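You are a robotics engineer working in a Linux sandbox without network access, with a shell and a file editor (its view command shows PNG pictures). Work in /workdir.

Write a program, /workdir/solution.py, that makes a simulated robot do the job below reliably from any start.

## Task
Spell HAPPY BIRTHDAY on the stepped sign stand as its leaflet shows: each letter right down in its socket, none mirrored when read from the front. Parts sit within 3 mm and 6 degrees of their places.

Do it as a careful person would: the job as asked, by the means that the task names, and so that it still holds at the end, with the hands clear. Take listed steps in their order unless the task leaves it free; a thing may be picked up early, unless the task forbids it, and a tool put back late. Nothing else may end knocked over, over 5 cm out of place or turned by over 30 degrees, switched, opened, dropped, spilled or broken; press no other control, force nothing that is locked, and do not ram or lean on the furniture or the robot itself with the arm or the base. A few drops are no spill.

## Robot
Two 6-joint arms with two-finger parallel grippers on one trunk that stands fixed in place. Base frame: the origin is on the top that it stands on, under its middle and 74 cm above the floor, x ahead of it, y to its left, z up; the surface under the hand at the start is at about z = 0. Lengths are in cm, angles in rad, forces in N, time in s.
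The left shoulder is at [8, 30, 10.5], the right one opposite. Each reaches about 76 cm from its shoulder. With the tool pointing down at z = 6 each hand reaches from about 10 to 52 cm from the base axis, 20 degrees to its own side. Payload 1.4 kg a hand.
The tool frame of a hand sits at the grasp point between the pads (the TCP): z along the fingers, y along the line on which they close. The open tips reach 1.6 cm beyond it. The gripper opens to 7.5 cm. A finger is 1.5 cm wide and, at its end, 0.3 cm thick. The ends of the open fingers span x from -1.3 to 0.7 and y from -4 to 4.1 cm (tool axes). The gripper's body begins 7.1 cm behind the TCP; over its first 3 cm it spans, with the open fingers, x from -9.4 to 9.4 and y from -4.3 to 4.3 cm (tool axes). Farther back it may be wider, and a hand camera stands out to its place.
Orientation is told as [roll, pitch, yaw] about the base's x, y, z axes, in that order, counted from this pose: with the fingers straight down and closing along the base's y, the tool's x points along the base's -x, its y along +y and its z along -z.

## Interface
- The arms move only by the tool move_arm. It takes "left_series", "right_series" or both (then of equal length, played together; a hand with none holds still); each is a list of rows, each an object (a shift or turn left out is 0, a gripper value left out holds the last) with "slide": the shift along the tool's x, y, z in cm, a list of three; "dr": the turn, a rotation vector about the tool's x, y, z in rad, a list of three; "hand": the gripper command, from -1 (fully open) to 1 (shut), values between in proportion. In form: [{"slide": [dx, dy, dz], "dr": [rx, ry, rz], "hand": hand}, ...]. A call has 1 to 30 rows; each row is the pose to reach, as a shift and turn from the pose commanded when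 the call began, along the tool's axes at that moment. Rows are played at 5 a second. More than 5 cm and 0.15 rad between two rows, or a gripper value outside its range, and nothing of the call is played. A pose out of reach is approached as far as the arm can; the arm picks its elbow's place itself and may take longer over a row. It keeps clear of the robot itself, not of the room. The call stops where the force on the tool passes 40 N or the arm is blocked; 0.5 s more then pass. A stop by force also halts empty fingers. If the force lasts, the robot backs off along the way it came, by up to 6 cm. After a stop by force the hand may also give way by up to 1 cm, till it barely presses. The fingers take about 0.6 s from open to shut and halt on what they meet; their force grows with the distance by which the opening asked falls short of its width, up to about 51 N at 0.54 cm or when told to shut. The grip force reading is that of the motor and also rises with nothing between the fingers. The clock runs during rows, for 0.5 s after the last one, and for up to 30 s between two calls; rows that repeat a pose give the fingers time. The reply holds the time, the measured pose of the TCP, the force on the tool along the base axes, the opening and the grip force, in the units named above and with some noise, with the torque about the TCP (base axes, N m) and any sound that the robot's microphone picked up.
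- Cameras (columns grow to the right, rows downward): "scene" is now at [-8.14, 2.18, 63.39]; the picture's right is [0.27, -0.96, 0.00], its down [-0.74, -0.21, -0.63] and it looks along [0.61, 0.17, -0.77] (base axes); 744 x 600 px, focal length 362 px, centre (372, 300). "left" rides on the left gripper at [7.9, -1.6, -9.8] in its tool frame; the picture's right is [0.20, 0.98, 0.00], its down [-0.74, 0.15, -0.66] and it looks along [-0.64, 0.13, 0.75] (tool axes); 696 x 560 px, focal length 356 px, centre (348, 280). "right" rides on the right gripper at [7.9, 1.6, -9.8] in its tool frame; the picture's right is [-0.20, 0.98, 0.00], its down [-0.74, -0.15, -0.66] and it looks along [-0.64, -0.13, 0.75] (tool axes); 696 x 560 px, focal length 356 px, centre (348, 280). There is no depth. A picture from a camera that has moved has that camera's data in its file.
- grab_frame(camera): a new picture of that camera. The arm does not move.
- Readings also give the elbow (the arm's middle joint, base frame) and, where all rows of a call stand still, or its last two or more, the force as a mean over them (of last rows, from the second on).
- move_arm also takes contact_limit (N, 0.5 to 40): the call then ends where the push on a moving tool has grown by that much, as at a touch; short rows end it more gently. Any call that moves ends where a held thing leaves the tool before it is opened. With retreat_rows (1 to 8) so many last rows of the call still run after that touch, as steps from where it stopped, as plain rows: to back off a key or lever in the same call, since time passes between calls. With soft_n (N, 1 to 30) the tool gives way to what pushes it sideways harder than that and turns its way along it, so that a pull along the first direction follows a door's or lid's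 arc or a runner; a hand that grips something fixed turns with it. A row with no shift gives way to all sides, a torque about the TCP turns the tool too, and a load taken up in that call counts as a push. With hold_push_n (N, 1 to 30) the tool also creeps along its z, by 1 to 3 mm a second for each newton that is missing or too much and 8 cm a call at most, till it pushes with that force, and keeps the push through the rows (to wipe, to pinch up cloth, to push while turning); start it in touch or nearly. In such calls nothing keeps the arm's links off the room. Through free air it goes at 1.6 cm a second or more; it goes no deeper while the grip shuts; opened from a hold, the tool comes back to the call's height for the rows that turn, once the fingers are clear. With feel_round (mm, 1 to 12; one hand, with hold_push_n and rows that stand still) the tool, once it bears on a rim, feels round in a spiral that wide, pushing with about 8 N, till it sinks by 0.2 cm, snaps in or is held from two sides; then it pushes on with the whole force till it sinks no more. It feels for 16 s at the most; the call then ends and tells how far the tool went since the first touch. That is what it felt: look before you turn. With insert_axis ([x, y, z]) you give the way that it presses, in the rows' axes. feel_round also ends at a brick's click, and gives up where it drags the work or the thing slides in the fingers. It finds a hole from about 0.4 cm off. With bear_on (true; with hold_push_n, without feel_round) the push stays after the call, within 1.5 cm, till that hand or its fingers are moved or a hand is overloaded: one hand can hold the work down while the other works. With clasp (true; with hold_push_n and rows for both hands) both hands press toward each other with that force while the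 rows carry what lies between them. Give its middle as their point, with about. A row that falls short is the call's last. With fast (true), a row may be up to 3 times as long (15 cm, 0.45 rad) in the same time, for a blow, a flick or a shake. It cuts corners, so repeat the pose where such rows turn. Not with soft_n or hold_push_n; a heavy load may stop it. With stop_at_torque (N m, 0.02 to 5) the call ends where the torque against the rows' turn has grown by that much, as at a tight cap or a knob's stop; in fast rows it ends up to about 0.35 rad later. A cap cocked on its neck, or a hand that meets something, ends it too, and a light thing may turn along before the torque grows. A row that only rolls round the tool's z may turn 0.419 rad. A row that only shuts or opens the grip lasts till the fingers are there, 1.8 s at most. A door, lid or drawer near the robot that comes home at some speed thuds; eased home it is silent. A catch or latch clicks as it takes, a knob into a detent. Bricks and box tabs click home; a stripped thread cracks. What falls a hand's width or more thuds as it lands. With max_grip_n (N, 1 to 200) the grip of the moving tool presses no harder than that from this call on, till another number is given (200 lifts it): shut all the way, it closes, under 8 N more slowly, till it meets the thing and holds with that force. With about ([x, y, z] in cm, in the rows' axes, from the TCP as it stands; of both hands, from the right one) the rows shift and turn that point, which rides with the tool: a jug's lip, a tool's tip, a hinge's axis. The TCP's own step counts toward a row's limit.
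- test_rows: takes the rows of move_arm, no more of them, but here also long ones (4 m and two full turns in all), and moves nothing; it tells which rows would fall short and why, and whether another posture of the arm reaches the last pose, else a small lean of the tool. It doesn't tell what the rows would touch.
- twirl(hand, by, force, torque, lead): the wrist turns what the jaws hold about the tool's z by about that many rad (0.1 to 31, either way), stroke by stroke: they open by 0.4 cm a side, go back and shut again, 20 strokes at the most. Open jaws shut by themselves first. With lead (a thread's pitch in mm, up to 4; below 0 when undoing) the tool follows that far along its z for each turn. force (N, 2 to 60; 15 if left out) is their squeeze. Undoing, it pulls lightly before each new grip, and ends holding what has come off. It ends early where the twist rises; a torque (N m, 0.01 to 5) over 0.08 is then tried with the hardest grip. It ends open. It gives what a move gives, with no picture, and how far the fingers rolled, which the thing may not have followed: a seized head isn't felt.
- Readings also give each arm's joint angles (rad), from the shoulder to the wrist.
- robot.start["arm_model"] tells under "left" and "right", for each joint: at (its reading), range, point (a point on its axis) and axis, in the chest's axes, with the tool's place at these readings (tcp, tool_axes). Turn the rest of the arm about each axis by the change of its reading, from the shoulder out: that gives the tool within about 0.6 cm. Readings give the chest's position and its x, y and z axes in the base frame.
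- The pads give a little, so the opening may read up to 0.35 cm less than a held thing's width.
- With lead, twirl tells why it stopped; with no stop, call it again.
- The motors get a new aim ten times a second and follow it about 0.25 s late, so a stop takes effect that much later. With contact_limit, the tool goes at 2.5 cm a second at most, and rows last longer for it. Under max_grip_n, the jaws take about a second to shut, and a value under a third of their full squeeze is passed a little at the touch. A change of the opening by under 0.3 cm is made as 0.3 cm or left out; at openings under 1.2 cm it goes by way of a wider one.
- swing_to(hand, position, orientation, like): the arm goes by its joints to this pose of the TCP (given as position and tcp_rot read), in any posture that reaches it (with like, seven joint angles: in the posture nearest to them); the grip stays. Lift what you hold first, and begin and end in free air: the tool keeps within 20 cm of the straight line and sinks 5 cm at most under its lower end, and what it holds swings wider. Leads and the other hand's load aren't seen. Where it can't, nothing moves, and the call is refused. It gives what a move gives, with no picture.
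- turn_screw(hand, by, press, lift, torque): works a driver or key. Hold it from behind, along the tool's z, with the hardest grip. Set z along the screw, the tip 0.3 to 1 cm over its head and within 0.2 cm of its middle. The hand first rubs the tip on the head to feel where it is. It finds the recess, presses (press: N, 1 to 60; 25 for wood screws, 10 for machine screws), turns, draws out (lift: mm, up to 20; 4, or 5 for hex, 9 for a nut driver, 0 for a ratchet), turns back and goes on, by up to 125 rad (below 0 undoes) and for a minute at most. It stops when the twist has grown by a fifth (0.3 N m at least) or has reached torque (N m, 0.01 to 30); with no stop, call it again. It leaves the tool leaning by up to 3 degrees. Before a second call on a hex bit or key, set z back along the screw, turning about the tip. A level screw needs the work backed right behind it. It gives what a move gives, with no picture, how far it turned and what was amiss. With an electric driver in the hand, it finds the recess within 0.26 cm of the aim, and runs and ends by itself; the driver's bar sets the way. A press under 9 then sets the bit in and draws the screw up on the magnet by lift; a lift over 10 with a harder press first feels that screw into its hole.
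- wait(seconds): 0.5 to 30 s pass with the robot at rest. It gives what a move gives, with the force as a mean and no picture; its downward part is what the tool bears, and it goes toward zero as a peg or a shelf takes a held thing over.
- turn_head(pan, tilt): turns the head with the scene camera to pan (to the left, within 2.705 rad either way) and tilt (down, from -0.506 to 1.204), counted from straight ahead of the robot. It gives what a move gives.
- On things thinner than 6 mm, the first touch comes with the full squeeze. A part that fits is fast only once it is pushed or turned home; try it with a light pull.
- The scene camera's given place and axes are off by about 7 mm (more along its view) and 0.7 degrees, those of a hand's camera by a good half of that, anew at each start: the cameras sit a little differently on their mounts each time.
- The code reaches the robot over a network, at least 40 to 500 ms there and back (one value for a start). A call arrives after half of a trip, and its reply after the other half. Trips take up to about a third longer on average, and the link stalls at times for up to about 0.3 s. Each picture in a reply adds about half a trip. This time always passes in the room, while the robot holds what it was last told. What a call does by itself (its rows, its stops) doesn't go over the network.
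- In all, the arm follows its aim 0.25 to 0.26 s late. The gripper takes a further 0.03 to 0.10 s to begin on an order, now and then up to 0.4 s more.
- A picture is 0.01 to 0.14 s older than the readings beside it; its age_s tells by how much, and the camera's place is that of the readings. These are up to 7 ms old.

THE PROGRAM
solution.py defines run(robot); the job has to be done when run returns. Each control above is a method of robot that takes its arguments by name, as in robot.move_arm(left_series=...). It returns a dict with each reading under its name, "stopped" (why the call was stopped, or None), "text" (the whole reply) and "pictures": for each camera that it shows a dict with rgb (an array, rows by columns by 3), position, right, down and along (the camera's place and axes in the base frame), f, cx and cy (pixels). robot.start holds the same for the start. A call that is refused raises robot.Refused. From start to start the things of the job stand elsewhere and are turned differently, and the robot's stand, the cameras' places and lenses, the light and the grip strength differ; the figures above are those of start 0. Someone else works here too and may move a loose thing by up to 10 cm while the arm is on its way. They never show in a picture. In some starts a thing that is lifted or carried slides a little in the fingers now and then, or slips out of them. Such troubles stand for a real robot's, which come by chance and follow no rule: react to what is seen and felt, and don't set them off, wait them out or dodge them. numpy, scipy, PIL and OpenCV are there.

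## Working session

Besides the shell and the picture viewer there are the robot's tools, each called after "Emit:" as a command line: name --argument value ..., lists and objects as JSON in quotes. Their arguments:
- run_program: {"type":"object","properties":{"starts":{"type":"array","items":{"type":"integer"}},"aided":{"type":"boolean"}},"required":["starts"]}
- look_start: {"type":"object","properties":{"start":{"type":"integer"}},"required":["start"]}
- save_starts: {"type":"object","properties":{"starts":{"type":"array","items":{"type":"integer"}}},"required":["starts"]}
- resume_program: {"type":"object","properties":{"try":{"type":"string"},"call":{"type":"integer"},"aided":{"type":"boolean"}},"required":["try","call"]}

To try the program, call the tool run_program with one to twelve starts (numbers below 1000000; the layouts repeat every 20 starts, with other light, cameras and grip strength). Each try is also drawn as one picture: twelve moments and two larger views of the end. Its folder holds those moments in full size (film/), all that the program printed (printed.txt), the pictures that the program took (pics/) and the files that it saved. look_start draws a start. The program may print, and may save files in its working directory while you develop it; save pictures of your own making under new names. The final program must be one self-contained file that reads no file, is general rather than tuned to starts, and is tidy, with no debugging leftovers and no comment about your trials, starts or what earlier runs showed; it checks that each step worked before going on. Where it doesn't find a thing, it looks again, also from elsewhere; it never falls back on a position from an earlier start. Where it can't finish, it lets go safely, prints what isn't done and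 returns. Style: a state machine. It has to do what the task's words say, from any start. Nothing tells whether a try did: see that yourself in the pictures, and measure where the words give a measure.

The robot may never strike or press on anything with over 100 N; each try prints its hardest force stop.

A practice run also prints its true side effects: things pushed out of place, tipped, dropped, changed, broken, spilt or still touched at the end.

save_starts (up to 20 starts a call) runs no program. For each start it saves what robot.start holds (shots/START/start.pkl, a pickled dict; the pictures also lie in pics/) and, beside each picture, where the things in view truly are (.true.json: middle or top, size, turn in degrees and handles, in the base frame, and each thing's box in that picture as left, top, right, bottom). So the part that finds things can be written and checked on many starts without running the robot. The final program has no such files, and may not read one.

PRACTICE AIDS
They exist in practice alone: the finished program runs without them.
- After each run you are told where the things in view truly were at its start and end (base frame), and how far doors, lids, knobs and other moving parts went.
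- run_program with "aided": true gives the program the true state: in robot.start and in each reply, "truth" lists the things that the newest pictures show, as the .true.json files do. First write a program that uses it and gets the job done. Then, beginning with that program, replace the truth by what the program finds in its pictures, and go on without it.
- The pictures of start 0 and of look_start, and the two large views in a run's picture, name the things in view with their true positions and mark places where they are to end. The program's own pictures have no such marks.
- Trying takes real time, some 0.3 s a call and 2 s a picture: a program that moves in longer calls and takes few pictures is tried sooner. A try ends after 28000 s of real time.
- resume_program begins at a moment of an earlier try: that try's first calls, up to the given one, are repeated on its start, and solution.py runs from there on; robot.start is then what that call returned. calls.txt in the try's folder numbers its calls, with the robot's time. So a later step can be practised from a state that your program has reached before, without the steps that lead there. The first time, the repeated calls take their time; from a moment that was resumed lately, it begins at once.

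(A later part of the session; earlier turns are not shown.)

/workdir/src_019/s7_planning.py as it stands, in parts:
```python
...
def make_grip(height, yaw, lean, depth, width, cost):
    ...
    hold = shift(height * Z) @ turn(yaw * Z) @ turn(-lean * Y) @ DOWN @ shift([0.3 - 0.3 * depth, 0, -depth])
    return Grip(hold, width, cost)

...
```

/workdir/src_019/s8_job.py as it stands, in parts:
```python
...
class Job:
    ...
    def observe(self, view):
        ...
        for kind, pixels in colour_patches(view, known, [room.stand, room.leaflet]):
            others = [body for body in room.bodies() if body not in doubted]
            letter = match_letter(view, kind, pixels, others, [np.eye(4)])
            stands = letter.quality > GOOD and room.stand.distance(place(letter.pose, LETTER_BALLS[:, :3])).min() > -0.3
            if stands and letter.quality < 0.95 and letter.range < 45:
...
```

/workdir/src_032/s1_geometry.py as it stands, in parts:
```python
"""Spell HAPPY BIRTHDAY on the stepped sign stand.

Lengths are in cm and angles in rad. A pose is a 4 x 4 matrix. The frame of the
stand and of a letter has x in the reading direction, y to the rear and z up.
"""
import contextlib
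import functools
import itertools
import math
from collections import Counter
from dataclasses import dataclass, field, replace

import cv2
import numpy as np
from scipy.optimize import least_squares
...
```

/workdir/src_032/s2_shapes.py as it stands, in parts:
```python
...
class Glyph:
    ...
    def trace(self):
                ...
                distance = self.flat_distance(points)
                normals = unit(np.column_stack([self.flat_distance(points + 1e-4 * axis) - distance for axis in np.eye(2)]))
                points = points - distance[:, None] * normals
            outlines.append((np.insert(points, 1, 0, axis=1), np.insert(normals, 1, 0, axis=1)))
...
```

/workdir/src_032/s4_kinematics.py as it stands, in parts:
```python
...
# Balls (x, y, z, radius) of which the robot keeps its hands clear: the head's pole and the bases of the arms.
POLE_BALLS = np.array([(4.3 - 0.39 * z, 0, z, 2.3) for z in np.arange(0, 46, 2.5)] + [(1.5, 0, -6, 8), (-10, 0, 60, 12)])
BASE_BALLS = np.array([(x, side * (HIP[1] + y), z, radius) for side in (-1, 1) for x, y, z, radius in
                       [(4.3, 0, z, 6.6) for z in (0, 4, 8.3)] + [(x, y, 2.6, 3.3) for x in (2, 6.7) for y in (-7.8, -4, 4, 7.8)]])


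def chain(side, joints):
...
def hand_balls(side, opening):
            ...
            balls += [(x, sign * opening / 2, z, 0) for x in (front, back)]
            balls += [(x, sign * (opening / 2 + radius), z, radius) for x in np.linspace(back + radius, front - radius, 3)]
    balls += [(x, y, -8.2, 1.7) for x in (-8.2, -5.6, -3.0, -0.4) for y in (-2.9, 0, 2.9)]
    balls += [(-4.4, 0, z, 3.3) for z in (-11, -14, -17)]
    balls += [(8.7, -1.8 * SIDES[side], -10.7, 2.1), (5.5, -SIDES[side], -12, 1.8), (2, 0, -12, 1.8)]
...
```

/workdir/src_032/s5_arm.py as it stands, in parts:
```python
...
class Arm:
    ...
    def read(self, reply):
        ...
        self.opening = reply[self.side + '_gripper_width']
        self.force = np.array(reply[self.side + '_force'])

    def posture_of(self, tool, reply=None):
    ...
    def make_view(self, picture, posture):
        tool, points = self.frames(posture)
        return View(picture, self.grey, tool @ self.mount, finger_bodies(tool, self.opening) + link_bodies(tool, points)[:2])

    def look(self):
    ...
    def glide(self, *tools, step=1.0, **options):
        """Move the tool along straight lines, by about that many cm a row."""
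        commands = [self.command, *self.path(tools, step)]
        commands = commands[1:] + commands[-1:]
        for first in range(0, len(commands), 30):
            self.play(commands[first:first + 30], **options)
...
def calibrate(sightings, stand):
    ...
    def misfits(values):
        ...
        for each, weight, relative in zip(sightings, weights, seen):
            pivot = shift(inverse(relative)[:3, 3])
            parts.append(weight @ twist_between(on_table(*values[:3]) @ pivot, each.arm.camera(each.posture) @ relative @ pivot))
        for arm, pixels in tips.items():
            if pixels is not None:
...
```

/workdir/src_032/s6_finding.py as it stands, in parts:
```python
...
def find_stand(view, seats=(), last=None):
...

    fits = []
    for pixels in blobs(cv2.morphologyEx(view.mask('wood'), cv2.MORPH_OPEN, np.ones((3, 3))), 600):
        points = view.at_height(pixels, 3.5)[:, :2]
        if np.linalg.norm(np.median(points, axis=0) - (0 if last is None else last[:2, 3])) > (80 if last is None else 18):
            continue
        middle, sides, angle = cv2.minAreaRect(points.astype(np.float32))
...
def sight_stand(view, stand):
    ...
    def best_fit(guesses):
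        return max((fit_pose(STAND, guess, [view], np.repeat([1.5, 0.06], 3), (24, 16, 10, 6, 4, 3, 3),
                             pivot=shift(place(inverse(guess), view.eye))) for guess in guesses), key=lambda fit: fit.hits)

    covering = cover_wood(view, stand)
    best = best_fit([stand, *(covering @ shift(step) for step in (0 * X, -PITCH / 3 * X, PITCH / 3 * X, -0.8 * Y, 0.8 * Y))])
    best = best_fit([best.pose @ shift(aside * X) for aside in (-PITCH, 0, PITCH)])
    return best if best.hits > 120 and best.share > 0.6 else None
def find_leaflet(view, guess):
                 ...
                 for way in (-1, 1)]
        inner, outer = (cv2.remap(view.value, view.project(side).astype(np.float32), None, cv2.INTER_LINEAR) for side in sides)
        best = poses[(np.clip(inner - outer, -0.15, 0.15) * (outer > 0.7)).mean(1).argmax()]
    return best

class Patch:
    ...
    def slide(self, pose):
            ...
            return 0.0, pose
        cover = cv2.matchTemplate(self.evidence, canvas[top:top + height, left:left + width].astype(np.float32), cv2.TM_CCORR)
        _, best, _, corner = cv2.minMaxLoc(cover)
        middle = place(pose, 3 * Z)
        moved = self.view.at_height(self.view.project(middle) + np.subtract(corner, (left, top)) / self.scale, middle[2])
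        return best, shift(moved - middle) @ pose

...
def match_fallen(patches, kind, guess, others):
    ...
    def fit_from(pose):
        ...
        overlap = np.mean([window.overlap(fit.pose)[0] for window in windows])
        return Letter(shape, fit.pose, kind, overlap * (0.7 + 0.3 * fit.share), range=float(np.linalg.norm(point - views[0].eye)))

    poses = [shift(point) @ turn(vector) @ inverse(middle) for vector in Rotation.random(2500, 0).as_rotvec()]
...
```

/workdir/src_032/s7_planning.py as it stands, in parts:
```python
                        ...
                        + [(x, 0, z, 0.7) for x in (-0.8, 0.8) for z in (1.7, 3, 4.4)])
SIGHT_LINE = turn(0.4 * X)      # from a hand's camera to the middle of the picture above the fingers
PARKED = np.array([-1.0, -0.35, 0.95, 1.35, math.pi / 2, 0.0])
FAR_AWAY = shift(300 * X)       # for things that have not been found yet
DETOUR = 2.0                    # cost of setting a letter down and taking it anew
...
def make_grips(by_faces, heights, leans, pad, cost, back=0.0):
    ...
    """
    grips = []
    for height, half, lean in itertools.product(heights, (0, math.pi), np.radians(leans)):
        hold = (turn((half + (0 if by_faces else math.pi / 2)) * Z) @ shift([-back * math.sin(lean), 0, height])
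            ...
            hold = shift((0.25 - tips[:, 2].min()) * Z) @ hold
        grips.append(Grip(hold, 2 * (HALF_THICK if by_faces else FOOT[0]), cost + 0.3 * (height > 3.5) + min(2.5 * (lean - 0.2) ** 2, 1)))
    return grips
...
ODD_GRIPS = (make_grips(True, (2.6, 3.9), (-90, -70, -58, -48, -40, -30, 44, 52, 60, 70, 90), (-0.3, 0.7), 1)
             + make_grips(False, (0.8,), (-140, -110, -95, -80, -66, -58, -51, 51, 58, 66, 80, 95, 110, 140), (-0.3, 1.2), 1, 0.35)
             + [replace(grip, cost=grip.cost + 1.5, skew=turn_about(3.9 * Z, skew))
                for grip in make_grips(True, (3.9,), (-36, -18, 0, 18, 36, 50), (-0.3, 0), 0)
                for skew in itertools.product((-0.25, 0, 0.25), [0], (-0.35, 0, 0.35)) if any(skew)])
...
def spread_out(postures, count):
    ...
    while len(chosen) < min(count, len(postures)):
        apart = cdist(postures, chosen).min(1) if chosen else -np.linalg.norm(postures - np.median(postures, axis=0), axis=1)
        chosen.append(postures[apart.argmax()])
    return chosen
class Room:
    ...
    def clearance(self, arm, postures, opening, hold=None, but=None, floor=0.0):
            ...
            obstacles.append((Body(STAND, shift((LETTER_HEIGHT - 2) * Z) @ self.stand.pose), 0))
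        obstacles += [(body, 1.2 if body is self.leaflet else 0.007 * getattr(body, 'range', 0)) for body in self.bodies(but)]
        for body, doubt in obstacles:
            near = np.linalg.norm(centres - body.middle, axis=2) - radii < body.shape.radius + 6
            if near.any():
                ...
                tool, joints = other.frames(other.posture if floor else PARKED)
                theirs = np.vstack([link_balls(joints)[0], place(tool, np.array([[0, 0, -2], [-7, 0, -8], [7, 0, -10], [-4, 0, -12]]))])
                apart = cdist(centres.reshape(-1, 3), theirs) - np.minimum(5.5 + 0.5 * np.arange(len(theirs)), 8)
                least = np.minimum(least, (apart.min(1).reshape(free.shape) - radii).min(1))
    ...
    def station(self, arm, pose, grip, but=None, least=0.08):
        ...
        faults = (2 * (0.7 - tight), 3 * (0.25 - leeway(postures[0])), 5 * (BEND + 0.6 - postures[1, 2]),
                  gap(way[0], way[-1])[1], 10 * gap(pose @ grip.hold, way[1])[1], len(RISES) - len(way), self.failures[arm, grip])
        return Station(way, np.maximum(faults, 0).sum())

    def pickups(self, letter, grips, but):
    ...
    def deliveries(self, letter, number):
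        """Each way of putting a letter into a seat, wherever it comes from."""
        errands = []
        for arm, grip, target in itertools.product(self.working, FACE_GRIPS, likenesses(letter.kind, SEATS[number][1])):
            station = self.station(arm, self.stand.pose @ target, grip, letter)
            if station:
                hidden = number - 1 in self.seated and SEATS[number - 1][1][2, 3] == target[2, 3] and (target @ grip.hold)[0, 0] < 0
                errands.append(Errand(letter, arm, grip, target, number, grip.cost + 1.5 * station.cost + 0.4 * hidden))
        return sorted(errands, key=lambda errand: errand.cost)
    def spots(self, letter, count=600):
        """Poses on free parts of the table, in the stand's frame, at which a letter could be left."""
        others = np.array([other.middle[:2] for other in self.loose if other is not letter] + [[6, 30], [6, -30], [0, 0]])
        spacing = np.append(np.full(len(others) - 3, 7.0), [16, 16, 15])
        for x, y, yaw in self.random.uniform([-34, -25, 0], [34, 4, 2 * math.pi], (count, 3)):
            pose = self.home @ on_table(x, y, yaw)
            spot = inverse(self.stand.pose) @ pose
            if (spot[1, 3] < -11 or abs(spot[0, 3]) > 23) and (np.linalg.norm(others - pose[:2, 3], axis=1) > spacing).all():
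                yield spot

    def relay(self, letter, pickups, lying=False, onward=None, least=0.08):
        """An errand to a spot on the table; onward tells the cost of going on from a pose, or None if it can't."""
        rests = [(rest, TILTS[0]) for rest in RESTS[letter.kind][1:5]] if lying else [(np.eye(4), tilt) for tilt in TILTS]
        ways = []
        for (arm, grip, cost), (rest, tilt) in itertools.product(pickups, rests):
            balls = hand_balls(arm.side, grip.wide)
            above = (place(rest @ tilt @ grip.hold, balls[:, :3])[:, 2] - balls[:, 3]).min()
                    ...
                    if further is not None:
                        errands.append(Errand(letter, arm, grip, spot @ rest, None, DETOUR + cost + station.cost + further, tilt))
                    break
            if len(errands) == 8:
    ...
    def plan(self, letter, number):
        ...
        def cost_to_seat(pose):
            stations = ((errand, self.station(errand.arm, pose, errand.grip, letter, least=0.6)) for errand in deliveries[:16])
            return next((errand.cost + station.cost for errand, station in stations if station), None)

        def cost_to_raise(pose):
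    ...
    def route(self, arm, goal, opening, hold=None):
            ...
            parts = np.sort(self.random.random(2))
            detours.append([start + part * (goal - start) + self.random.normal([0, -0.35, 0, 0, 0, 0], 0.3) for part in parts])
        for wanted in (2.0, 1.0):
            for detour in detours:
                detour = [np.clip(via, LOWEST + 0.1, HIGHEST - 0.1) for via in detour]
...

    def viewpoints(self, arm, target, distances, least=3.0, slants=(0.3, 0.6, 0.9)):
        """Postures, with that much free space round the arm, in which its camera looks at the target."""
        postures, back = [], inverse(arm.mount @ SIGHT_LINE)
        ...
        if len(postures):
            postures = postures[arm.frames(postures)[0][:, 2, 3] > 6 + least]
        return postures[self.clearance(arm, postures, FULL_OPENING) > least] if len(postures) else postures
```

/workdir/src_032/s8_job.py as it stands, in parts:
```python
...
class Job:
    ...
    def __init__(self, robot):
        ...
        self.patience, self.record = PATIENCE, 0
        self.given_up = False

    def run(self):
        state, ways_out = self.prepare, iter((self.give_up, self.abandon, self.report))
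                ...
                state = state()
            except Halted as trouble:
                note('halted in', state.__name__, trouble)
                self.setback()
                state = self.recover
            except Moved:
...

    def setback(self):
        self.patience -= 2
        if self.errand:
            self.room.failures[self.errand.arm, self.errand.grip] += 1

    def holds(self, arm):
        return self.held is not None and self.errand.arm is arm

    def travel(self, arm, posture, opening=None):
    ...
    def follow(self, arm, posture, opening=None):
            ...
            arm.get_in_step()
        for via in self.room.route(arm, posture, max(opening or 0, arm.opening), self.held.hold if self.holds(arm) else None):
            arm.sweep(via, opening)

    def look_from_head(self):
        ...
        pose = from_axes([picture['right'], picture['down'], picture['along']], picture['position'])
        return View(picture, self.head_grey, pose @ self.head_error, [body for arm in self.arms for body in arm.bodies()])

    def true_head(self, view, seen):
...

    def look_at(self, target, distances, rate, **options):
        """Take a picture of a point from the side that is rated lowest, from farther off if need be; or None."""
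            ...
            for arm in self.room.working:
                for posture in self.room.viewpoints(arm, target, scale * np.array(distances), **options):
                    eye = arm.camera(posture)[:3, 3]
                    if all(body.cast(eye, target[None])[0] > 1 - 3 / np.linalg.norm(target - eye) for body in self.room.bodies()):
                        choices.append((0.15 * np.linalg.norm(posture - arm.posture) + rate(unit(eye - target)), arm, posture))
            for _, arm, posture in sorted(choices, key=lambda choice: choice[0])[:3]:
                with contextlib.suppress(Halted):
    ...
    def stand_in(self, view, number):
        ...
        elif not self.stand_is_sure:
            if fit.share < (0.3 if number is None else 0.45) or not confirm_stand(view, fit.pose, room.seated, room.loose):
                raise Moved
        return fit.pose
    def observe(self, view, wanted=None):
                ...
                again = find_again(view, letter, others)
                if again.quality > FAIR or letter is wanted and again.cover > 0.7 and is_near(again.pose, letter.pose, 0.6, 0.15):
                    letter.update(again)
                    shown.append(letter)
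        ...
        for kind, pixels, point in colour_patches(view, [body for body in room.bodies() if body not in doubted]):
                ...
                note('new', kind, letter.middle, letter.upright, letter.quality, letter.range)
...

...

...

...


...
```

```bash
cd /workdir/dev; cat > tidy1.py <<'EOF'
from ed import sub
sub('src/s1_geometry.py',
('''"""Spell HAPPY BIRTHDAY on the stepped sign stand.

Lengths''','''"""Spell HAPPY BIRTHDAY on the stepped sign stand.

The robot finds the stand from its head, calibrates both arms on it and looks for the letters.
It then takes them in the leaflet's order, lines each up with its socket by sight, presses it
home and looks whether it is down and the right way round. A letter that no hand can take
straight to its socket is first set down elsewhere. At the end the sign is read from the front.

States of the job (see Job):
    prepare -> locate -> calibrate -> search -> choose
    choose -> [inspect] -> pick -> carry -> insert or set_down -> let_go -> choose
    choose -> review -> finish -> report
    when something goes wrong: turn_head, recover, divert, and at last give_up and abandon

Lengths'''))
sub('src/s2_shapes.py',
('''                normals = unit(np.column_stack([self.flat_distance(points + 1e-4 * axis) - distance for axis in np.eye(2)]))
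''','''                slopes = [self.flat_distance(points + 1e-4 * axis) - distance for axis in np.eye(2)]
                normals = unit(np.column_stack(slopes))
'''))
sub('src/s4_kinematics.py',
('''POLE_BALLS = np.array([(4.3 - 0.39 * z, 0, z, 2.3) for z in np.arange(0, 46, 2.5)] + [(1.5, 0, -6, 8), (-10, 0, 60, 12)])
''','''POLE_BALLS = np.array([(4.3 - 0.39 * z, 0, z, 2.3) for z in np.arange(0, 46, 2.5)]
                      + [(1.5, 0, -6, 8), (-10, 0, 60, 12)])
'''),
('''                       [(4.3, 0, z, 6.6) for z in (0, 4, 8.3)] + [(x, y, 2.6, 3.3) for x in (2, 6.7) for y in (-7.8, -4, 4, 7.8)]])
''','''                       [(4.3, 0, z, 6.6) for z in (0, 4, 8.3)]
                       + [(x, y, 2.6, 3.3) for x in (2, 6.7) for y in (-7.8, -4, 4, 7.8)]])
'''),
('''            balls += [(x, sign * (opening / 2 + radius), z, radius) for x in np.linspace(back + radius, front - radius, 3)]
''','''            balls += [(x, sign * (opening / 2 + radius), z, radius)
                      for x in np.linspace(back + radius, front - radius, 3)]
'''))
sub('src/s5_arm.py',
('''        return View(picture, self.grey, tool @ self.mount, finger_bodies(tool, self.opening) + link_bodies(tool, points)[:2])
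''','''        screens = finger_bodies(tool, self.opening) + link_bodies(tool, points)[:2]
        return View(picture, self.grey, tool @ self.mount, screens)
'''),
('''            pivot = shift(inverse(relative)[:3, 3])
            parts.append(weight @ twist_between(on_table(*values[:3]) @ pivot, each.arm.camera(each.posture) @ relative @ pivot))
''','''            pivot, sighted = shift(inverse(relative)[:3, 3]), each.arm.camera(each.posture) @ relative
            parts.append(weight @ twist_between(on_table(*values[:3]) @ pivot, sighted @ pivot))
'''),
('''        commands = [self.command, *self.path(tools, step)]
        commands = commands[1:] + commands[-1:]
''','''        commands = self.path(tools, step)
        commands.append(commands[-1] if commands else self.command)
'''))
sub('src/s6_finding.py',
('''    fits = []
    for pixels in blobs(''','''    centre, radius = (np.zeros(2), 80) if last is None else (last[:2, 3], 18)
    fits = []
    for pixels in blobs('''),
('''        if np.linalg.norm(np.median(points, axis=0) - (0 if last is None else last[:2, 3])) > (80 if last is None else 18):
''','''        if np.linalg.norm(np.median(points, axis=0) - centre) > radius:
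'''),
('''        return max((fit_pose(STAND, guess, [view], np.repeat([1.5, 0.06], 3), (24, 16, 10, 6, 4, 3, 3),
                             pivot=shift(place(inverse(guess), view.eye))) for guess in guesses), key=lambda fit: fit.hits)
''','''        fits = [fit_pose(STAND, guess, [view], np.repeat([1.5, 0.06], 3), (24, 16, 10, 6, 4, 3, 3),
                         pivot=shift(place(inverse(guess), view.eye))) for guess in guesses]
        return max(fits, key=lambda fit: fit.hits)
'''),
('''    covering = cover_wood(view, stand)
    best = best_fit([stand, *(covering @ shift(step) for step in (0 * X, -PITCH / 3 * X, PITCH / 3 * X, -0.8 * Y, 0.8 * Y))])
''','''    covering, steps = cover_wood(view, stand), (0 * X, -PITCH / 3 * X, PITCH / 3 * X, -0.8 * Y, 0.8 * Y)
    best = best_fit([stand, *(covering @ shift(step) for step in steps)])
'''),
('''        inner, outer = (cv2.remap(view.value, view.project(side).astype(np.float32), None, cv2.INTER_LINEAR) for side in sides)
''','''        inner, outer = (cv2.remap(view.value, view.project(side).astype(np.float32), None, cv2.INTER_LINEAR)
                        for side in sides)
'''),
('''        cover = cv2.matchTemplate(self.evidence, canvas[top:top + height, left:left + width].astype(np.float32), cv2.TM_CCORR)
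        _, best, _, corner = cv2.minMaxLoc(cover)
        middle = place(pose, 3 * Z)
        moved = self.view.at_height(self.view.project(middle) + np.subtract(corner, (left, top)) / self.scale, middle[2])
''','''        template = canvas[top:top + height, left:left + width].astype(np.float32)
        _, best, _, corner = cv2.minMaxLoc(cv2.matchTemplate(self.evidence, template, cv2.TM_CCORR))
        middle, step = place(pose, 3 * Z), np.subtract(corner, (left, top)) / self.scale
        moved = self.view.at_height(self.view.project(middle) + step, middle[2])
'''),
('''        return Letter(shape, fit.pose, kind, overlap * (0.7 + 0.3 * fit.share), range=float(np.linalg.norm(point - views[0].eye)))
''','''        distance = float(np.linalg.norm(point - views[0].eye))
        return Letter(shape, fit.pose, kind, overlap * (0.7 + 0.3 * fit.share), range=distance)
'''))
sub('src/s7_planning.py',
('''    grips = []
    for height, half''','''    grips, width = [], 2 * (HALF_THICK if by_faces else FOOT[0])
    for height, half'''),
('''Grip(hold, 2 * (HALF_THICK if by_faces else FOOT[0]), cost''','''Grip(hold, width, cost'''),
('''             + make_grips(False, (0.8,), (-140, -110, -95, -80, -66, -58, -51, 51, 58, 66, 80, 95, 110, 140), (-0.3, 1.2), 1, 0.35)
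''','''             + make_grips(False, (0.8,), (-140, -110, -95, -80, -66, -58, -51, 51, 58, 66, 80, 95, 110, 140),
                          (-0.3, 1.2), 1, 0.35)
'''),
('''        apart = cdist(postures, chosen).min(1) if chosen else -np.linalg.norm(postures - np.median(postures, axis=0), axis=1)
''','''        apart = cdist(postures, chosen).min(1) if chosen else -cdist(postures, [np.median(postures, axis=0)])
'''),
('''        obstacles += [(body, 1.2 if body is self.leaflet else 0.007 * getattr(body, 'range', 0)) for body in self.bodies(but)]
''','''        obstacles += [(body, 1.2 if body is self.leaflet else 0.007 * getattr(body, 'range', 0))
                      for body in self.bodies(but)]
'''),
('''                theirs = np.vstack([link_balls(joints)[0], place(tool, np.array([[0, 0, -2], [-7, 0, -8], [7, 0, -10], [-4, 0, -12]]))])
''','''                theirs = np.vstack([link_balls(joints)[0], place(tool, HAND_MARKS)])
'''),
('''SIGHT_LINE = turn''','''HAND_MARKS = np.array([(0, 0, -2), (-7, 0, -8), (7, 0, -10), (-4, 0, -12)])     # a hand, roughly, in the tool frame
SIGHT_LINE = turn'''),
('''                  gap(way[0], way[-1])[1], 10 * gap(pose @ grip.hold, way[1])[1], len(RISES) - len(way), self.failures[arm, grip])
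''','''                  gap(way[0], way[-1])[1], 10 * gap(pose @ grip.hold, way[1])[1], len(RISES) - len(way),
                  self.failures[arm, grip])
'''),
('''        errands = []
        for arm, grip, target in itertools.product(self.working, FACE_GRIPS, likenesses(letter.kind, SEATS[number][1])):
''','''        errands, seat = [], SEATS[number][1]
        has_neighbour = number - 1 in self.seated and SEATS[number - 1][1][2, 3] == seat[2, 3]
        for arm, grip, target in itertools.product(self.working, FACE_GRIPS, likenesses(letter.kind, seat)):
'''),
('''                hidden = number - 1 in self.seated and SEATS[number - 1][1][2, 3] == target[2, 3] and (target @ grip.hold)[0, 0] < 0
''','''                hidden = has_neighbour and (target @ grip.hold)[0, 0] < 0
'''),
('''        others = np.array([other.middle[:2] for other in self.loose if other is not letter] + [[6, 30], [6, -30], [0, 0]])
        spacing = np.append(np.full(len(others) - 3, 7.0), [16, 16, 15])
''','''        taken = np.array([(*other.middle[:2], 7) for other in self.loose if other is not letter] + ROBOT_CIRCLES)
'''),
('''            if (spot[1, 3] < -11 or abs(spot[0, 3]) > 23) and (np.linalg.norm(others - pose[:2, 3], axis=1) > spacing).all():
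''','''            is_free = (np.linalg.norm(taken[:, :2] - pose[:2, 3], axis=1) > taken[:, 2]).all()
            if is_free and (spot[1, 3] < -11 or abs(spot[0, 3]) > 23):
'''),
('''FAR_AWAY = shift''','''ROBOT_CIRCLES = [(HIP[0], HIP[1], 16), (HIP[0], -HIP[1], 16), (0, 0, 15)]       # no letter is left inside these
FAR_AWAY = shift'''),
('''        rests = [(rest, TILTS[0]) for rest in RESTS[letter.kind][1:5]] if lying else [(np.eye(4), tilt) for tilt in TILTS]
        ways = []
        for (arm, grip, cost), (rest, tilt) in itertools.product(pickups, rests):
''','''        rests, tilts = (RESTS[letter.kind][1:5], TILTS[:1]) if lying else (RESTS[letter.kind][:1], TILTS)
        ways = []
        for (arm, grip, cost), rest, tilt in itertools.product(pickups, rests, tilts):
'''),
('''                        errands.append(Errand(letter, arm, grip, spot @ rest, None, DETOUR + cost + station.cost + further, tilt))
''','''                        total = DETOUR + cost + station.cost + further
                        errands.append(Errand(letter, arm, grip, spot @ rest, None, total, tilt))
'''),
('''            stations = ((errand, self.station(errand.arm, pose, errand.grip, letter, least=0.6)) for errand in deliveries[:16])
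''','''            stations = ((errand, self.station(errand.arm, pose, errand.grip, letter, least=0.6))
                        for errand in deliveries[:16])
'''),
('''            detours.append([start + part * (goal - start) + self.random.normal([0, -0.35, 0, 0, 0, 0], 0.3) for part in parts])
''','''            detours.append([start + part * (goal - start) + self.random.normal([0, -0.35, 0, 0, 0, 0], 0.3)
                            for part in parts])
'''))
sub('src/s8_job.py',
('''        for via in self.room.route(arm, posture, max(opening or 0, arm.opening), self.held.hold if self.holds(arm) else None):
''','''        for via in self.room.route(arm, posture, max(opening or 0, arm.opening), self.hold_of(arm)):
'''),
('''    def holds(self, arm):
        return self.held is not None and self.errand.arm is arm
''','''    def hold_of(self, arm):
        return self.held.hold if self.held and self.errand.arm is arm else None
'''),
('''        return View(picture, self.head_grey, pose @ self.head_error, [body for arm in self.arms for body in arm.bodies()])
''','''        screens = [body for arm in self.arms for body in arm.bodies()]
        return View(picture, self.head_grey, pose @ self.head_error, screens)
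'''),
('''                    if all(body.cast(eye, target[None])[0] > 1 - 3 / np.linalg.norm(target - eye) for body in self.room.bodies()):
                        choices.append((0.15 * np.linalg.norm(posture - arm.posture) + rate(unit(eye - target)), arm, posture))
''','''                    clear = min(body.cast(eye, target[None])[0] for body in self.room.bodies())
                    if clear > 1 - 3 / np.linalg.norm(target - eye):
                        cost = 0.15 * np.linalg.norm(posture - arm.posture) + rate(unit(eye - target))
                        choices.append((cost, arm, posture))
'''),
('''            if fit.share < (0.3 if number is None else 0.45) or not confirm_stand(view, fit.pose, room.seated, room.loose):
''','''            least = 0.3 if number is None else 0.45
            if fit.share < least or not confirm_stand(view, fit.pose, room.seated, room.loose):
'''),
('''                if again.quality > FAIR or letter is wanted and again.cover > 0.7 and is_near(again.pose, letter.pose, 0.6, 0.15):
''','''                in_place = again.cover > 0.7 and is_near(again.pose, letter.pose, 0.6, 0.15)
                if again.quality > FAIR or letter is wanted and in_place:
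'''),
('''            letter = match_upright(view, kind, pixels, [body for body in room.bodies() if body not in doubted]) if point[2] < 2.6 else None
''','''            others = [body for body in room.bodies() if body not in doubted]
            letter = match_upright(view, kind, pixels, others) if point[2] < 2.6 else None
'''),
('''        room, views, patches = self.room, [], []
''','''        def sameness(way):
            return 3 * max((way @ unit(each.eye - point) for each in views), default=0)

        room, views, patches = self.room, [], []
'''),
('''            view = self.look_at(point, (22, 28), lambda way: 3 * max((way @ unit(each.eye - point) for each in views), default=0))
''','''            view = self.look_at(point, (22, 28), sameness)
'''),
('''            near = [(np.linalg.norm(there - point), pixels, there) for each, pixels, there in colour_patches(view, room.bodies())
''','''            near = [(np.linalg.norm(there - point), pixels, there)
                    for each, pixels, there in colour_patches(view, room.bodies())
'''),
('''        seat, others = self.stand_in(view, number) @ inverse(room.stand.pose) @ letter.pose, room.bodies(but=letter)
        tries = [judge(view, letter.kind, shift(rise * Z) @ seat @ turn(yaw * Z), others, (0.08, 0.08, 0.4, 0.03, 0.03, 0.03))
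''','''        seat = self.stand_in(view, number) @ inverse(room.stand.pose) @ letter.pose
        others, spread = room.bodies(but=letter), (0.08, 0.08, 0.4, 0.03, 0.03, 0.03)
        tries = [judge(view, letter.kind, shift(rise * Z) @ seat @ turn(yaw * Z), others, spread)
'''),
('''            view = self.look_at(room.seated[unseen[0]].middle, (22, 26, 30), lambda way: 3 * way @ room.stand.pose[:3, 1], slants=(0.7, 0.9, 1.1))
''','''            target = room.seated[unseen[0]].middle
            view = self.look_at(target, (22, 26, 30), lambda way: 3 * way @ room.stand.pose[:3, 1], (0.7, 0.9, 1.1))
'''),
('''    def look_at(self, target, distances, rate, **options):''','''    def look_at(self, target, distances, rate, slants=SLANTS):'''),
('''scale * np.array(distances), **options):''','''scale * np.array(distances), slants):'''),
('''            shown = [number for number in unseen if in_sight(view, room.seated[number], room.bodies(room.seated[number]), 0.8)
                     and np.linalg.norm(room.seated[number].middle - room.seated[unseen[0]].middle) < 11]
''','''            shown = [number for number in unseen if np.linalg.norm(room.seated[number].middle - target) < 11
                     and in_sight(view, room.seated[number], room.bodies(but=room.seated[number]), 0.8)]
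'''),
('''            arm.grey = table_colour([picture for each, picture, _ in shots if each is arm] or [self.robot.start['pictures'][arm.side]])
''','''            if pictures := [picture for each, picture, _ in shots if each is arm]:
                arm.grey = table_colour(pictures)
'''),
('''        letter, pickups = self.errand.letter, [(self.errand.arm, self.held, 0)]
        errand = self.room.relay(letter, pickups, least=-0.4) or self.room.relay(letter, pickups, lying=True, least=-0.4)
''','''        room, letter, pickups = self.room, self.errand.letter, [(self.errand.arm, self.held, 0)]
        errand = room.relay(letter, pickups, least=-0.4) or room.relay(letter, pickups, lying=True, least=-0.4)
'''),
('''self.room.clearance(arm, arm.posture, arm.opening, self.held and self.held.hold, floor=LETTER_HEIGHT)[0] < 0.3:''',
 '''self.room.clearance(arm, arm.posture, arm.opening, self.hold_of(arm), floor=LETTER_HEIGHT)[0] < 0.3:'''),
('''        empty = [f'{kind} (place {number + 1})' for number, (kind, _) in enumerate(SEATS) if number not in self.room.seated]
        if empty:
            print('Not done. Not in their sockets:', ', '.join(empty))
        else:
            print('HAPPY BIRTHDAY stands on the sign' + (', but could not be read over.' if self.given_up else '.'))
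        return None


def note(*words):
    pass
''','''        """Say what is done and what is not."""
        empty = [f'{kind} (place {number + 1})' for number, (kind, _) in enumerate(SEATS)
                 if number not in self.room.seated]
        if empty:
            print('Not done. Not in their sockets:', ', '.join(empty))
        else:
            print('HAPPY BIRTHDAY stands on the sign' + (', but could not be read over.' if self.given_up else '.'))
        if self.given_up:
            print('Last trouble:', self.trouble)
        return None


def run(robot):
    Job(robot).run()
'''),
('''    def finish(self):
''','''    def finish(self):
        """Draw both hands well clear."""
'''),
('''            except Halted as trouble:
                note('halted in', state.__name__, trouble)
                self.setback()
''','''            except (Halted, ValueError, cv2.error) as trouble:      # a move failed, or a picture made no sense
                note('halted in', state.__name__, repr(trouble), '' if isinstance(trouble, Halted) else traceback.format_exc())
                self.setback(trouble)
'''),
('''    def setback(self):
        self.patience -= 2
''','''    def setback(self, trouble):
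        self.patience, self.trouble = self.patience - 2, trouble
'''),
('''        self.given_up = False

''','''        self.given_up, self.trouble = False, None

'''),
('''            self.setback()
            self.hints.append((letter.kind, letter.middle))''','''            self.setback(f'the {letter.kind} was not where it had been seen')
            self.hints.append((letter.kind, letter.middle))'''),
('''        self.setback()
        room, letter, pickups''','''        self.setback('a letter could not be brought to its place')
        room, letter, pickups'''),
('''        self.setback()
        self.review_due = True''','''        self.setback(f'the {errand.letter.kind} did not go into its socket')
        self.review_due = True'''),
('''        if fit is None:
            return self.turn_head''','''        if fit is None:
            self.trouble = 'the stand was not found'
            return self.turn_head'''),
('''        letters = [letter for letter in room.loose if letter.kind == SEATS[number][0]]
        if self.search_due or not letters:
            self.patience -= 0 if self.search_due else 10
            self.search_due = True
            return self.search
''','''        kind = SEATS[number][0]
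        letters = [letter for letter in room.loose if letter.kind == kind]
        if not letters and not self.search_due:
            self.patience, self.trouble, self.search_due = self.patience - 10, f'no {kind} was found', True
        if self.search_due:
            return self.search
'''),
('''            self.patience -= 5
            room.slack''','''            self.patience, self.trouble = self.patience - 5, f'there is no way to bring the {kind} to its socket'
            room.slack'''),
('''        return self.inspect if letter.kind in ONE_WAY and letter.upright''','''        return self.inspect if letter.kind in ONE_WAY and letter.upright'''),
('''            before = reached()
''',''),
('''            first = reached()
''',''),
('''aim @ axes, before @ axes, before[2], first @ axes, first[2], reached()''','''aim @ axes, reached()'''),
)
sub('src/s7_planning.py',
('''    def viewpoints(self, arm, target, distances, least=3.0, slants=(0.3, 0.6, 0.9)):
        """Postures, with that much free space round the arm, in which its camera looks at the target."""''',
'''    def viewpoints(self, arm, target, distances, slants=SLANTS):
        """Postures, with ample free space round the arm, in which its camera looks at the target."""'''),
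('''[:, 2, 3] > 6 + least]''','''[:, 2, 3] > 9]'''),
('''FULL_OPENING) > least]''','''FULL_OPENING) > 3]'''),
('''PARKED = np.array''','''SLANTS = (0.3, 0.6, 0.9)        # of that line from the vertical, when a hand looks at something
PARKED = np.array'''))
EOF
python tidy1.py
cat > build.py <<'EOF'
import glob,sys,re
src=''.join(open(f).read() for f in sorted(glob.glob('/workdir/src/s[0-9]*.py')))
debug=src+'\n\nimport traceback\ndef note(*words):\n    pass\n'
open('/workdir/dev/sol.py','w').write(debug)
if sys.argv[1:]==['final']:
    open('/workdir/solution.py','w').write(re.sub(r'(?m)^ *note\(.*\)\n','',src))
elif len(sys.argv)>1:
    open('/workdir/solution.py','w').write(debug+''.join(open('/workdir/dev/'+f).read() for f in sys.argv[1:]))
EOF
python build.py final; cd ..; python -c "import solution"; grep -n "note\|traceback" solution.py; awk 'length>120 {print FNR": "$0}' solution.py; grep -n "least=\|slants" solution.py; wc solution.py; grep -n "setback()" solution.py
```

```text
1443:    def station(self, arm, pose, grip, but=None, least=0.08):
1488:    def relay(self, letter, pickups, lying=False, onward=None, least=0.08):
1515:            stations = ((errand, self.station(errand.arm, pose, errand.grip, letter, least=0.6))
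1579:    def viewpoints(self, arm, target, distances, slants=SLANTS):
1582:        for bearing, slant, roll in itertools.product(np.arange(12) * math.pi / 6, slants, np.arange(8) * math.pi / 4):
1690:    def look_at(self, target, distances, rate, slants=SLANTS):
1695:                for posture in self.room.viewpoints(arm, target, scale * np.array(distances), slants):
1978:        station = room.station(arm, letter.pose @ grip.skew, grip, letter, least=-0.05)
2000:            station = room.station(arm, room.stand.pose @ errand.target @ errand.tilt, self.held, least=least)
2009:            station = room.station(arm, room.stand.pose @ errand.target @ errand.tilt, self.held, least=least)
2020:        errand = room.relay(letter, pickups, least=-0.4) or room.relay(letter, pickups, lying=True, least=-0.4)
  2154  13216 108897 solution.py
```

```bash
cd /workdir/dev; cat > lint.py <<'EOF'
import ast,builtins,collections,re,symtable
src=open('/workdir/solution.py').read(); t=ast.parse(src)
words=collections.Counter(n.id for n in ast.walk(t) if isinstance(n,ast.Name) and isinstance(n.ctx,ast.Load))
attrs=collections.Counter(n.attr for n in ast.walk(t) if isinstance(n,ast.Attribute) and isinstance(n.ctx,ast.Load))
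glob=set()
for n in t.body:
    if isinstance(n,(ast.Import,ast.ImportFrom)): glob|={(a.asname or a.name) for a in n.names}
    elif isinstance(n,(ast.FunctionDef,ast.ClassDef)): glob.add(n.name)
    elif isinstance(n,ast.Assign): glob|={x.id for tg in n.targets for x in ast.walk(tg) if isinstance(x,ast.Name)}
print('unused globals',[g for g in glob if not words[g]])
for c in [n for n in t.body if isinstance(n,ast.ClassDef)]:
    for f in c.body:
        if isinstance(f,ast.FunctionDef) and not attrs[f.name] and not f.name.startswith('__'): print('unused method',c.name,f.name)
        if isinstance(f,ast.AnnAssign) and not attrs[f.target.id]: print('unused field',c.name,f.target.id)
for n in ast.walk(t):
    if isinstance(n,ast.Attribute) and isinstance(n.ctx,ast.Store) and not attrs[n.attr]: print('unused attr',n.attr,n.lineno)
for f in ast.walk(t):
    if isinstance(f,ast.FunctionDef):
        st={x.id for x in ast.walk(f) if isinstance(x,ast.Name) and isinstance(x.ctx,ast.Store)}|{a.arg for a in f.args.args}
        ld={x.id for x in ast.walk(f) if isinstance(x,ast.Name) and isinstance(x.ctx,ast.Load)}
        if st-ld-{'_','self'}: print('unused local',f.name,st-ld-{'_','self'})
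def walk(s):
    for x in s.get_symbols():
        if x.is_global() and x.is_referenced() and x.get_name() not in glob and not hasattr(builtins,x.get_name()): print('undefined',s.get_name(),x.get_name())
    for c in s.get_children(): walk(c)
walk(symtable.symtable(src,'s','exec'))
for m in re.finditer(r'\n{4,}',src): print('blank',src[:m.start()].count('\n'))
for i,l in enumerate(src.split('\n')):
    if l!=l.rstrip() or len(l)>120: print('line',i+1)
    if l.startswith('# -----') and src.split('\n')[i-2]!='' and i>30: print('section spacing',i+1)
EOF
python lint.py
cat > t70.py <<'EOF'
# planning on made-up layouts: stand of one layout, letters of another (relative to the stand), turned at random, some moved
from t40 import *
import sys
rng=np.random.default_rng(int(sys.argv[1]))
lay=[layout(s) for s in range(20)]
stands=[[tpose(t) for t in l if t['name']=='birthday sign stand'][0] for l in lay]
print('stands',np.array([[*p[:2,3],heading(p)] for p in stands]).round(2).T)
for trial in range(int(sys.argv[2])):
    i,j=rng.integers(20,size=2)
    arms,room=setup(i)
    for a in arms:
        e=np.zeros(17); e[3:6]=rng.normal(0,0.05,3); e[12:14]=rng.normal(0,[1.2,0.5]); a.set_errors(e)
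    own=room.loose; room.loose=[]
    def ok(p):
        pts=place(p,LETTER_BALLS[:,:3])
        return (all(np.linalg.norm(o.middle[:2]-p[:2,3])>4.2 for o in room.loose) and room.stand.distance(pts).min()>1.0 and room.leaflet.distance(pts).min()>1.0
            and np.linalg.norm(p[:2,3]-[6,30])>11 and np.linalg.norm(p[:2,3]-[6,-30])>11 and p[0,3]>11)
    moved=rng.integers(13)
    kinds=[k for k,_ in SEATS]; rng.shuffle(kinds)
    pool=[inverse(stands[j])@tpose(t) for t in lay[j] if t['name'].endswith('sign letter')]
    for n,k in enumerate(kinds):
        for tr in range(500):
            rel=pool[n] if n<len(pool) and tr<20 else pool[rng.integers(len(pool))]
            d=rng.normal(0,1.0 if tr<20 else 4,2)
            if n==moved: a=rng.uniform(0,7); d+=rng.uniform(3,10)*np.array([math.cos(a),math.sin(a)])
            p=on_table(*((room.stand.pose@rel)[:2,3]+d),rng.uniform(0,7))
            if ok(p): break
        room.loose.append(Letter(LETTERS[k],p,k,1,1,20))
    out=[]; t0=time.time()
    for n,(kind,seat) in enumerate(SEATS):
        c=[l for l in room.loose if l.kind==kind]
        e=cheapest(room.plan(l,n) for l in c); letter=e.letter if e else c[0]
        where=letter.pose
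        for slack in (0,0.25,0.5):
            room.slack=slack
            o,good=chain_plan(room,letter,n)
            if good: break
        room.slack=0
        room.loose.remove(letter)
        if len(o)>2 or not good or slack: out.append('%s%d@%.0f,%.0f rel %.0f,%.0f yaw %.1f s%.2f('%(kind,n,*where[:2,3],*(inverse(room.stand.pose)@where)[:2,3],heading(where),slack)+' '.join(o)+')')
        room.seated[n]=Letter(LETTERS[kind],room.seat(n),kind,1,1,20)
    print(trial,i,j,' '.join(out),round(time.time()-t0),flush=True)
EOF
(OMP_NUM_THREADS=1 timeout 560 python t70.py 1 40 > /tmp/t70a.txt 2>&1 &); OMP_NUM_THREADS=1 timeout 560 python t70.py 2 40 > /tmp/t70b.txt 2>&1; cat /tmp/t70a.txt; tail -n +4 /tmp/t70b.txt
```

```text
unused globals ['run']
unused attr force 702
undefined top kind
undefined top shape
undefined top z
undefined top side
undefined top x
undefined top y
undefined top radius
undefined top grip
undefined top skew
undefined top way
undefined top edge
undefined top tilt
Traceback (most recent call last):
  File "/workdir/dev/t70.py", line 5, in <module>
    lay=[layout(s) for s in range(20)]
         ^^^^^^
NameError: name 'layout' is not defined
         ^^^^^^
NameError: name 'layout' is not defined
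```

```bash
cd /workdir/dev; python - <<'EOF'
from ed import sub
sub('src/s5_arm.py',("        self.force = np.array(reply[self.side + '_force'])\n",""))
sub('src/s8_job.py',("reached()[2], arm.force)","reached()[2])"))
sub('dev/dbg.py',(", arm.force)",")"))
sub('dev/t70.py',("import sys\n","import sys\nfrom t13 import layout\n"))
EOF
python build.py final; (OMP_NUM_THREADS=1 timeout 560 python t70.py 1 40 > /tmp/t70a.txt 2>&1 &); OMP_NUM_THREADS=1 timeout 560 python t70.py 2 40 > /tmp/t70b.txt 2>&1; cat /tmp/t70a.txt; tail -n +4 /tmp/t70b.txt
```

```text
stands [[36.2  39.1  42.7  38.9  35.7  35.3  45.3  44.2  43.3  43.   38.1  36.9  42.6  45.4  37.8  41.   40.8  42.4  42.1  43.5 ]
 [15.6  15.8  17.5   6.9  12.4  16.1  10.4  15.1  20.3  24.    9.1  -0.3  21.7   4.   18.3   8.4  13.   13.2  20.3  23.2 ]
 [-1.5  -1.61 -1.71 -1.52 -1.5  -1.54 -1.5  -1.55 -1.66 -1.68 -1.5  -1.59 -1.66 -1.64 -1.52 -1.61 -1.59 -1.59 -1.61 -1.64]]
0 9 10  15
1 13 15  16
2 18 10  14
3 19 7  13
4 18 18  13
5 3 8  17
6 8 11  17
7 17 9  15
8 11 17  17
9 13 15  17
10 11 6  18
11 8 17  17
12 5 12  16
13 7 5  14
14 16 6  14
15 17 8  15
16 19 8  14
17 9 3  16
18 13 4  16
19 14 5  16
20 3 3  15
21 8 10  13
22 3 19  15
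23 9 19  18
24 8 8  18
25 13 2  18
26 4 2  21
27 8 9  16
28 8 15  19
29 11 7  20
30 0 12  16
31 16 14  19
0 16 5 P3@51,34 rel -21,10 yaw 2.8 s0.50(!!!) 22
1 10 2  16
2 3 3  15
3 5 19  14
4 18 16  17
5 14 9  19
6 2 17  17
7 16 7  16
8 13 18  14
9 10 4  19
10 8 4  16
11 7 4  15
12 7 3  16
13 12 18 P3@58,47 rel -27,13 yaw 3.0 s0.50(!!!) 15
14 15 13  14
15 16 9  15
16 17 10  18
17 17 2  17
18 1 6  16
19 0 1  14
20 4 1  13
21 0 12  13
22 16 16  19
23 11 17  17
24 3 0  19
25 11 0  18
26 2 17  15
27 6 13  16
28 5 7 P3@12,40 rel -25,-23 yaw 1.7 s0.25(l17:2.4) 19
29 4 12 T8@52,-15 rel 28,15 yaw -0.9 s0.50(~r133:5.3 l24:1.4) 24
30 1 17  20
```

```bash
cd /workdir/dev; cat > t71.py <<'EOF'
from t40 import *
from t13 import layout
import sys
# range of real letter places
P=np.array([[*tpose(t)[:2,3],*(inverse([tpose(u) for u in layout(s) if u['name']=='birthday sign stand'][0])@tpose(t))[:2,3]] for s in range(20) for t in layout(s) if t['name'].endswith('sign letter')])
print(P.min(0),P.max(0)); print('hip dist',np.sort(np.minimum(np.linalg.norm(P[:,:2]-[6,30],axis=1),np.linalg.norm(P[:,:2]-[6,-30],axis=1)))[[0,1,2,-3,-2,-1]])
# map: share of yaws with a way
for s in (12,4):
    arms,room=setup(s); room.loose=[]
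    print('layout',s,room.stand.pose[:2,3])
    for x in range(66,8,-4):
        row=''
        for y in range(62,-42,-4):
            good=0;n=0
            for yaw in np.arange(4)*math.pi/4+0.2:
                p=on_table(x,y,yaw); pts=place(p,LETTER_BALLS[:,:3])
                if min(room.stand.distance(pts).min(),room.leaflet.distance(pts).min())<0.5: continue
                n+=1; l=Letter(LETTERS['P'],p,'P',1,1,20)
                good+=any(room.station(a,p@g.skew,g,l) for g in FACE_GRIPS+FOOT_GRIPS+ODD_GRIPS for a in arms)
            row+=' #' if n==0 else ' .' if good==n else ' %d'%(n-good)
        print('%3d'%x,row,flush=True)
EOF
timeout 570 python t71.py
```

```text
[ 11.6   -26.4   -36.843 -25.855] [55.8   52.3   34.484 16.983]
hip dist [ 9.266 11.428 12.108 51.447 51.538 52.729]
layout 12 [42.6 21.7]
 66  3 2 2 3 # # # # # # # # # # # # 3 1 1 2 2 4 4 4 4 4
 62  1 . . 2 # # # # # # # # # # # # 1 . . . 2 4 4 4 4 4
 58  1 . . . # # # # # # # # # # # # . . . . 2 4 4 4 4 4
 54  . . . . # # # # # # # # # # # # . . . . . 4 4 4 4 4
 50  . . . . . . . 2 # # # # 2 1 . . . . . . . 4 4 4 4 4
 46  . . . . . . # # # # # # # # . . . . . . . 4 4 4 4 4
 42  . . . . . . # # # # # # # # # . . . . . . . . . . .
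 38  . . . . . . # # # # # # # # # . . . . . . . . . . .
 34  . . . . . . . . . . . . . # # . . . . . . . . . . .
 30  . . . . . . . . . . . . . . . . . . . . . . . . . .
 26  . . . . . . . . . . . . . . . . . . . . . . . . . .
 22  . . . . . . . . . . . . . . . . . . . . . . . . . .
 18  . . . . . . . . . . . . . . . . . . . . . . . . . .
 14  . . . . . . . 4 4 1 . . . . . . . . . . . . 1 4 4 .
 10  . . . . . . 4 4 4 4 4 . . . . . . . . . . 4 4 4 4 4
layout 4 [35.7 12.4]
 66  4 4 . . . 1 . 4 1 # # # # # # # # # # 4 1 2 4 4 4 4
 62  4 4 . . . . 1 4 # # # # # # # # # # # 4 1 . 4 4 4 4
 58  4 4 . . . . 1 4 # # # # # # # # # # # 4 . . 4 4 4 4
 54  4 4 . . . . . 4 # # # # # # # # # # # 4 . . 1 4 4 4
 50  4 4 . . . . . 4 # # # # # # # # # # # 4 . . 1 4 4 4
 46  4 4 . . . . . 2 # # # # # # # # # # # 2 . . . 4 4 4
 42  4 4 . . . . . . . . # # # # # # . . . . . . . . . .
 38  . . . . . . . . . . # # # # # # # . . . . . . . . .
 34  . . . . . . . . # # # # # # # # # # . . . . . . . .
 30  . . . . . . . . # # # # # # # # # . . . . . . . . .
 26  . . . . . . . . . . . . . . . . . . . . . . . . . .
 22  . . . . . . . . . . . . . . . . . . . . . . . . . .
 18  . . . . . . . . . . . . . . . . . . . . . . . . . .
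 14  . . . . . . . 4 4 1 . . . . . . . . . . . . 1 4 4 .
 10  . . . . . . 4 4 4 4 4 . . . . . . . . . . 4 4 4 4 4
```

```bash
cd /workdir/dev; python build.py dbg.py main.py; ls ../runs/032_start0; df -h /workdir | tail -1; du -sh ../runs
```

```text
calls.txt
film
film.png
log.pkl
notes.txt
pics
printed.txt
solution.py
/dev/vda        252G   16G   66G  20% /
14G	../runs
```

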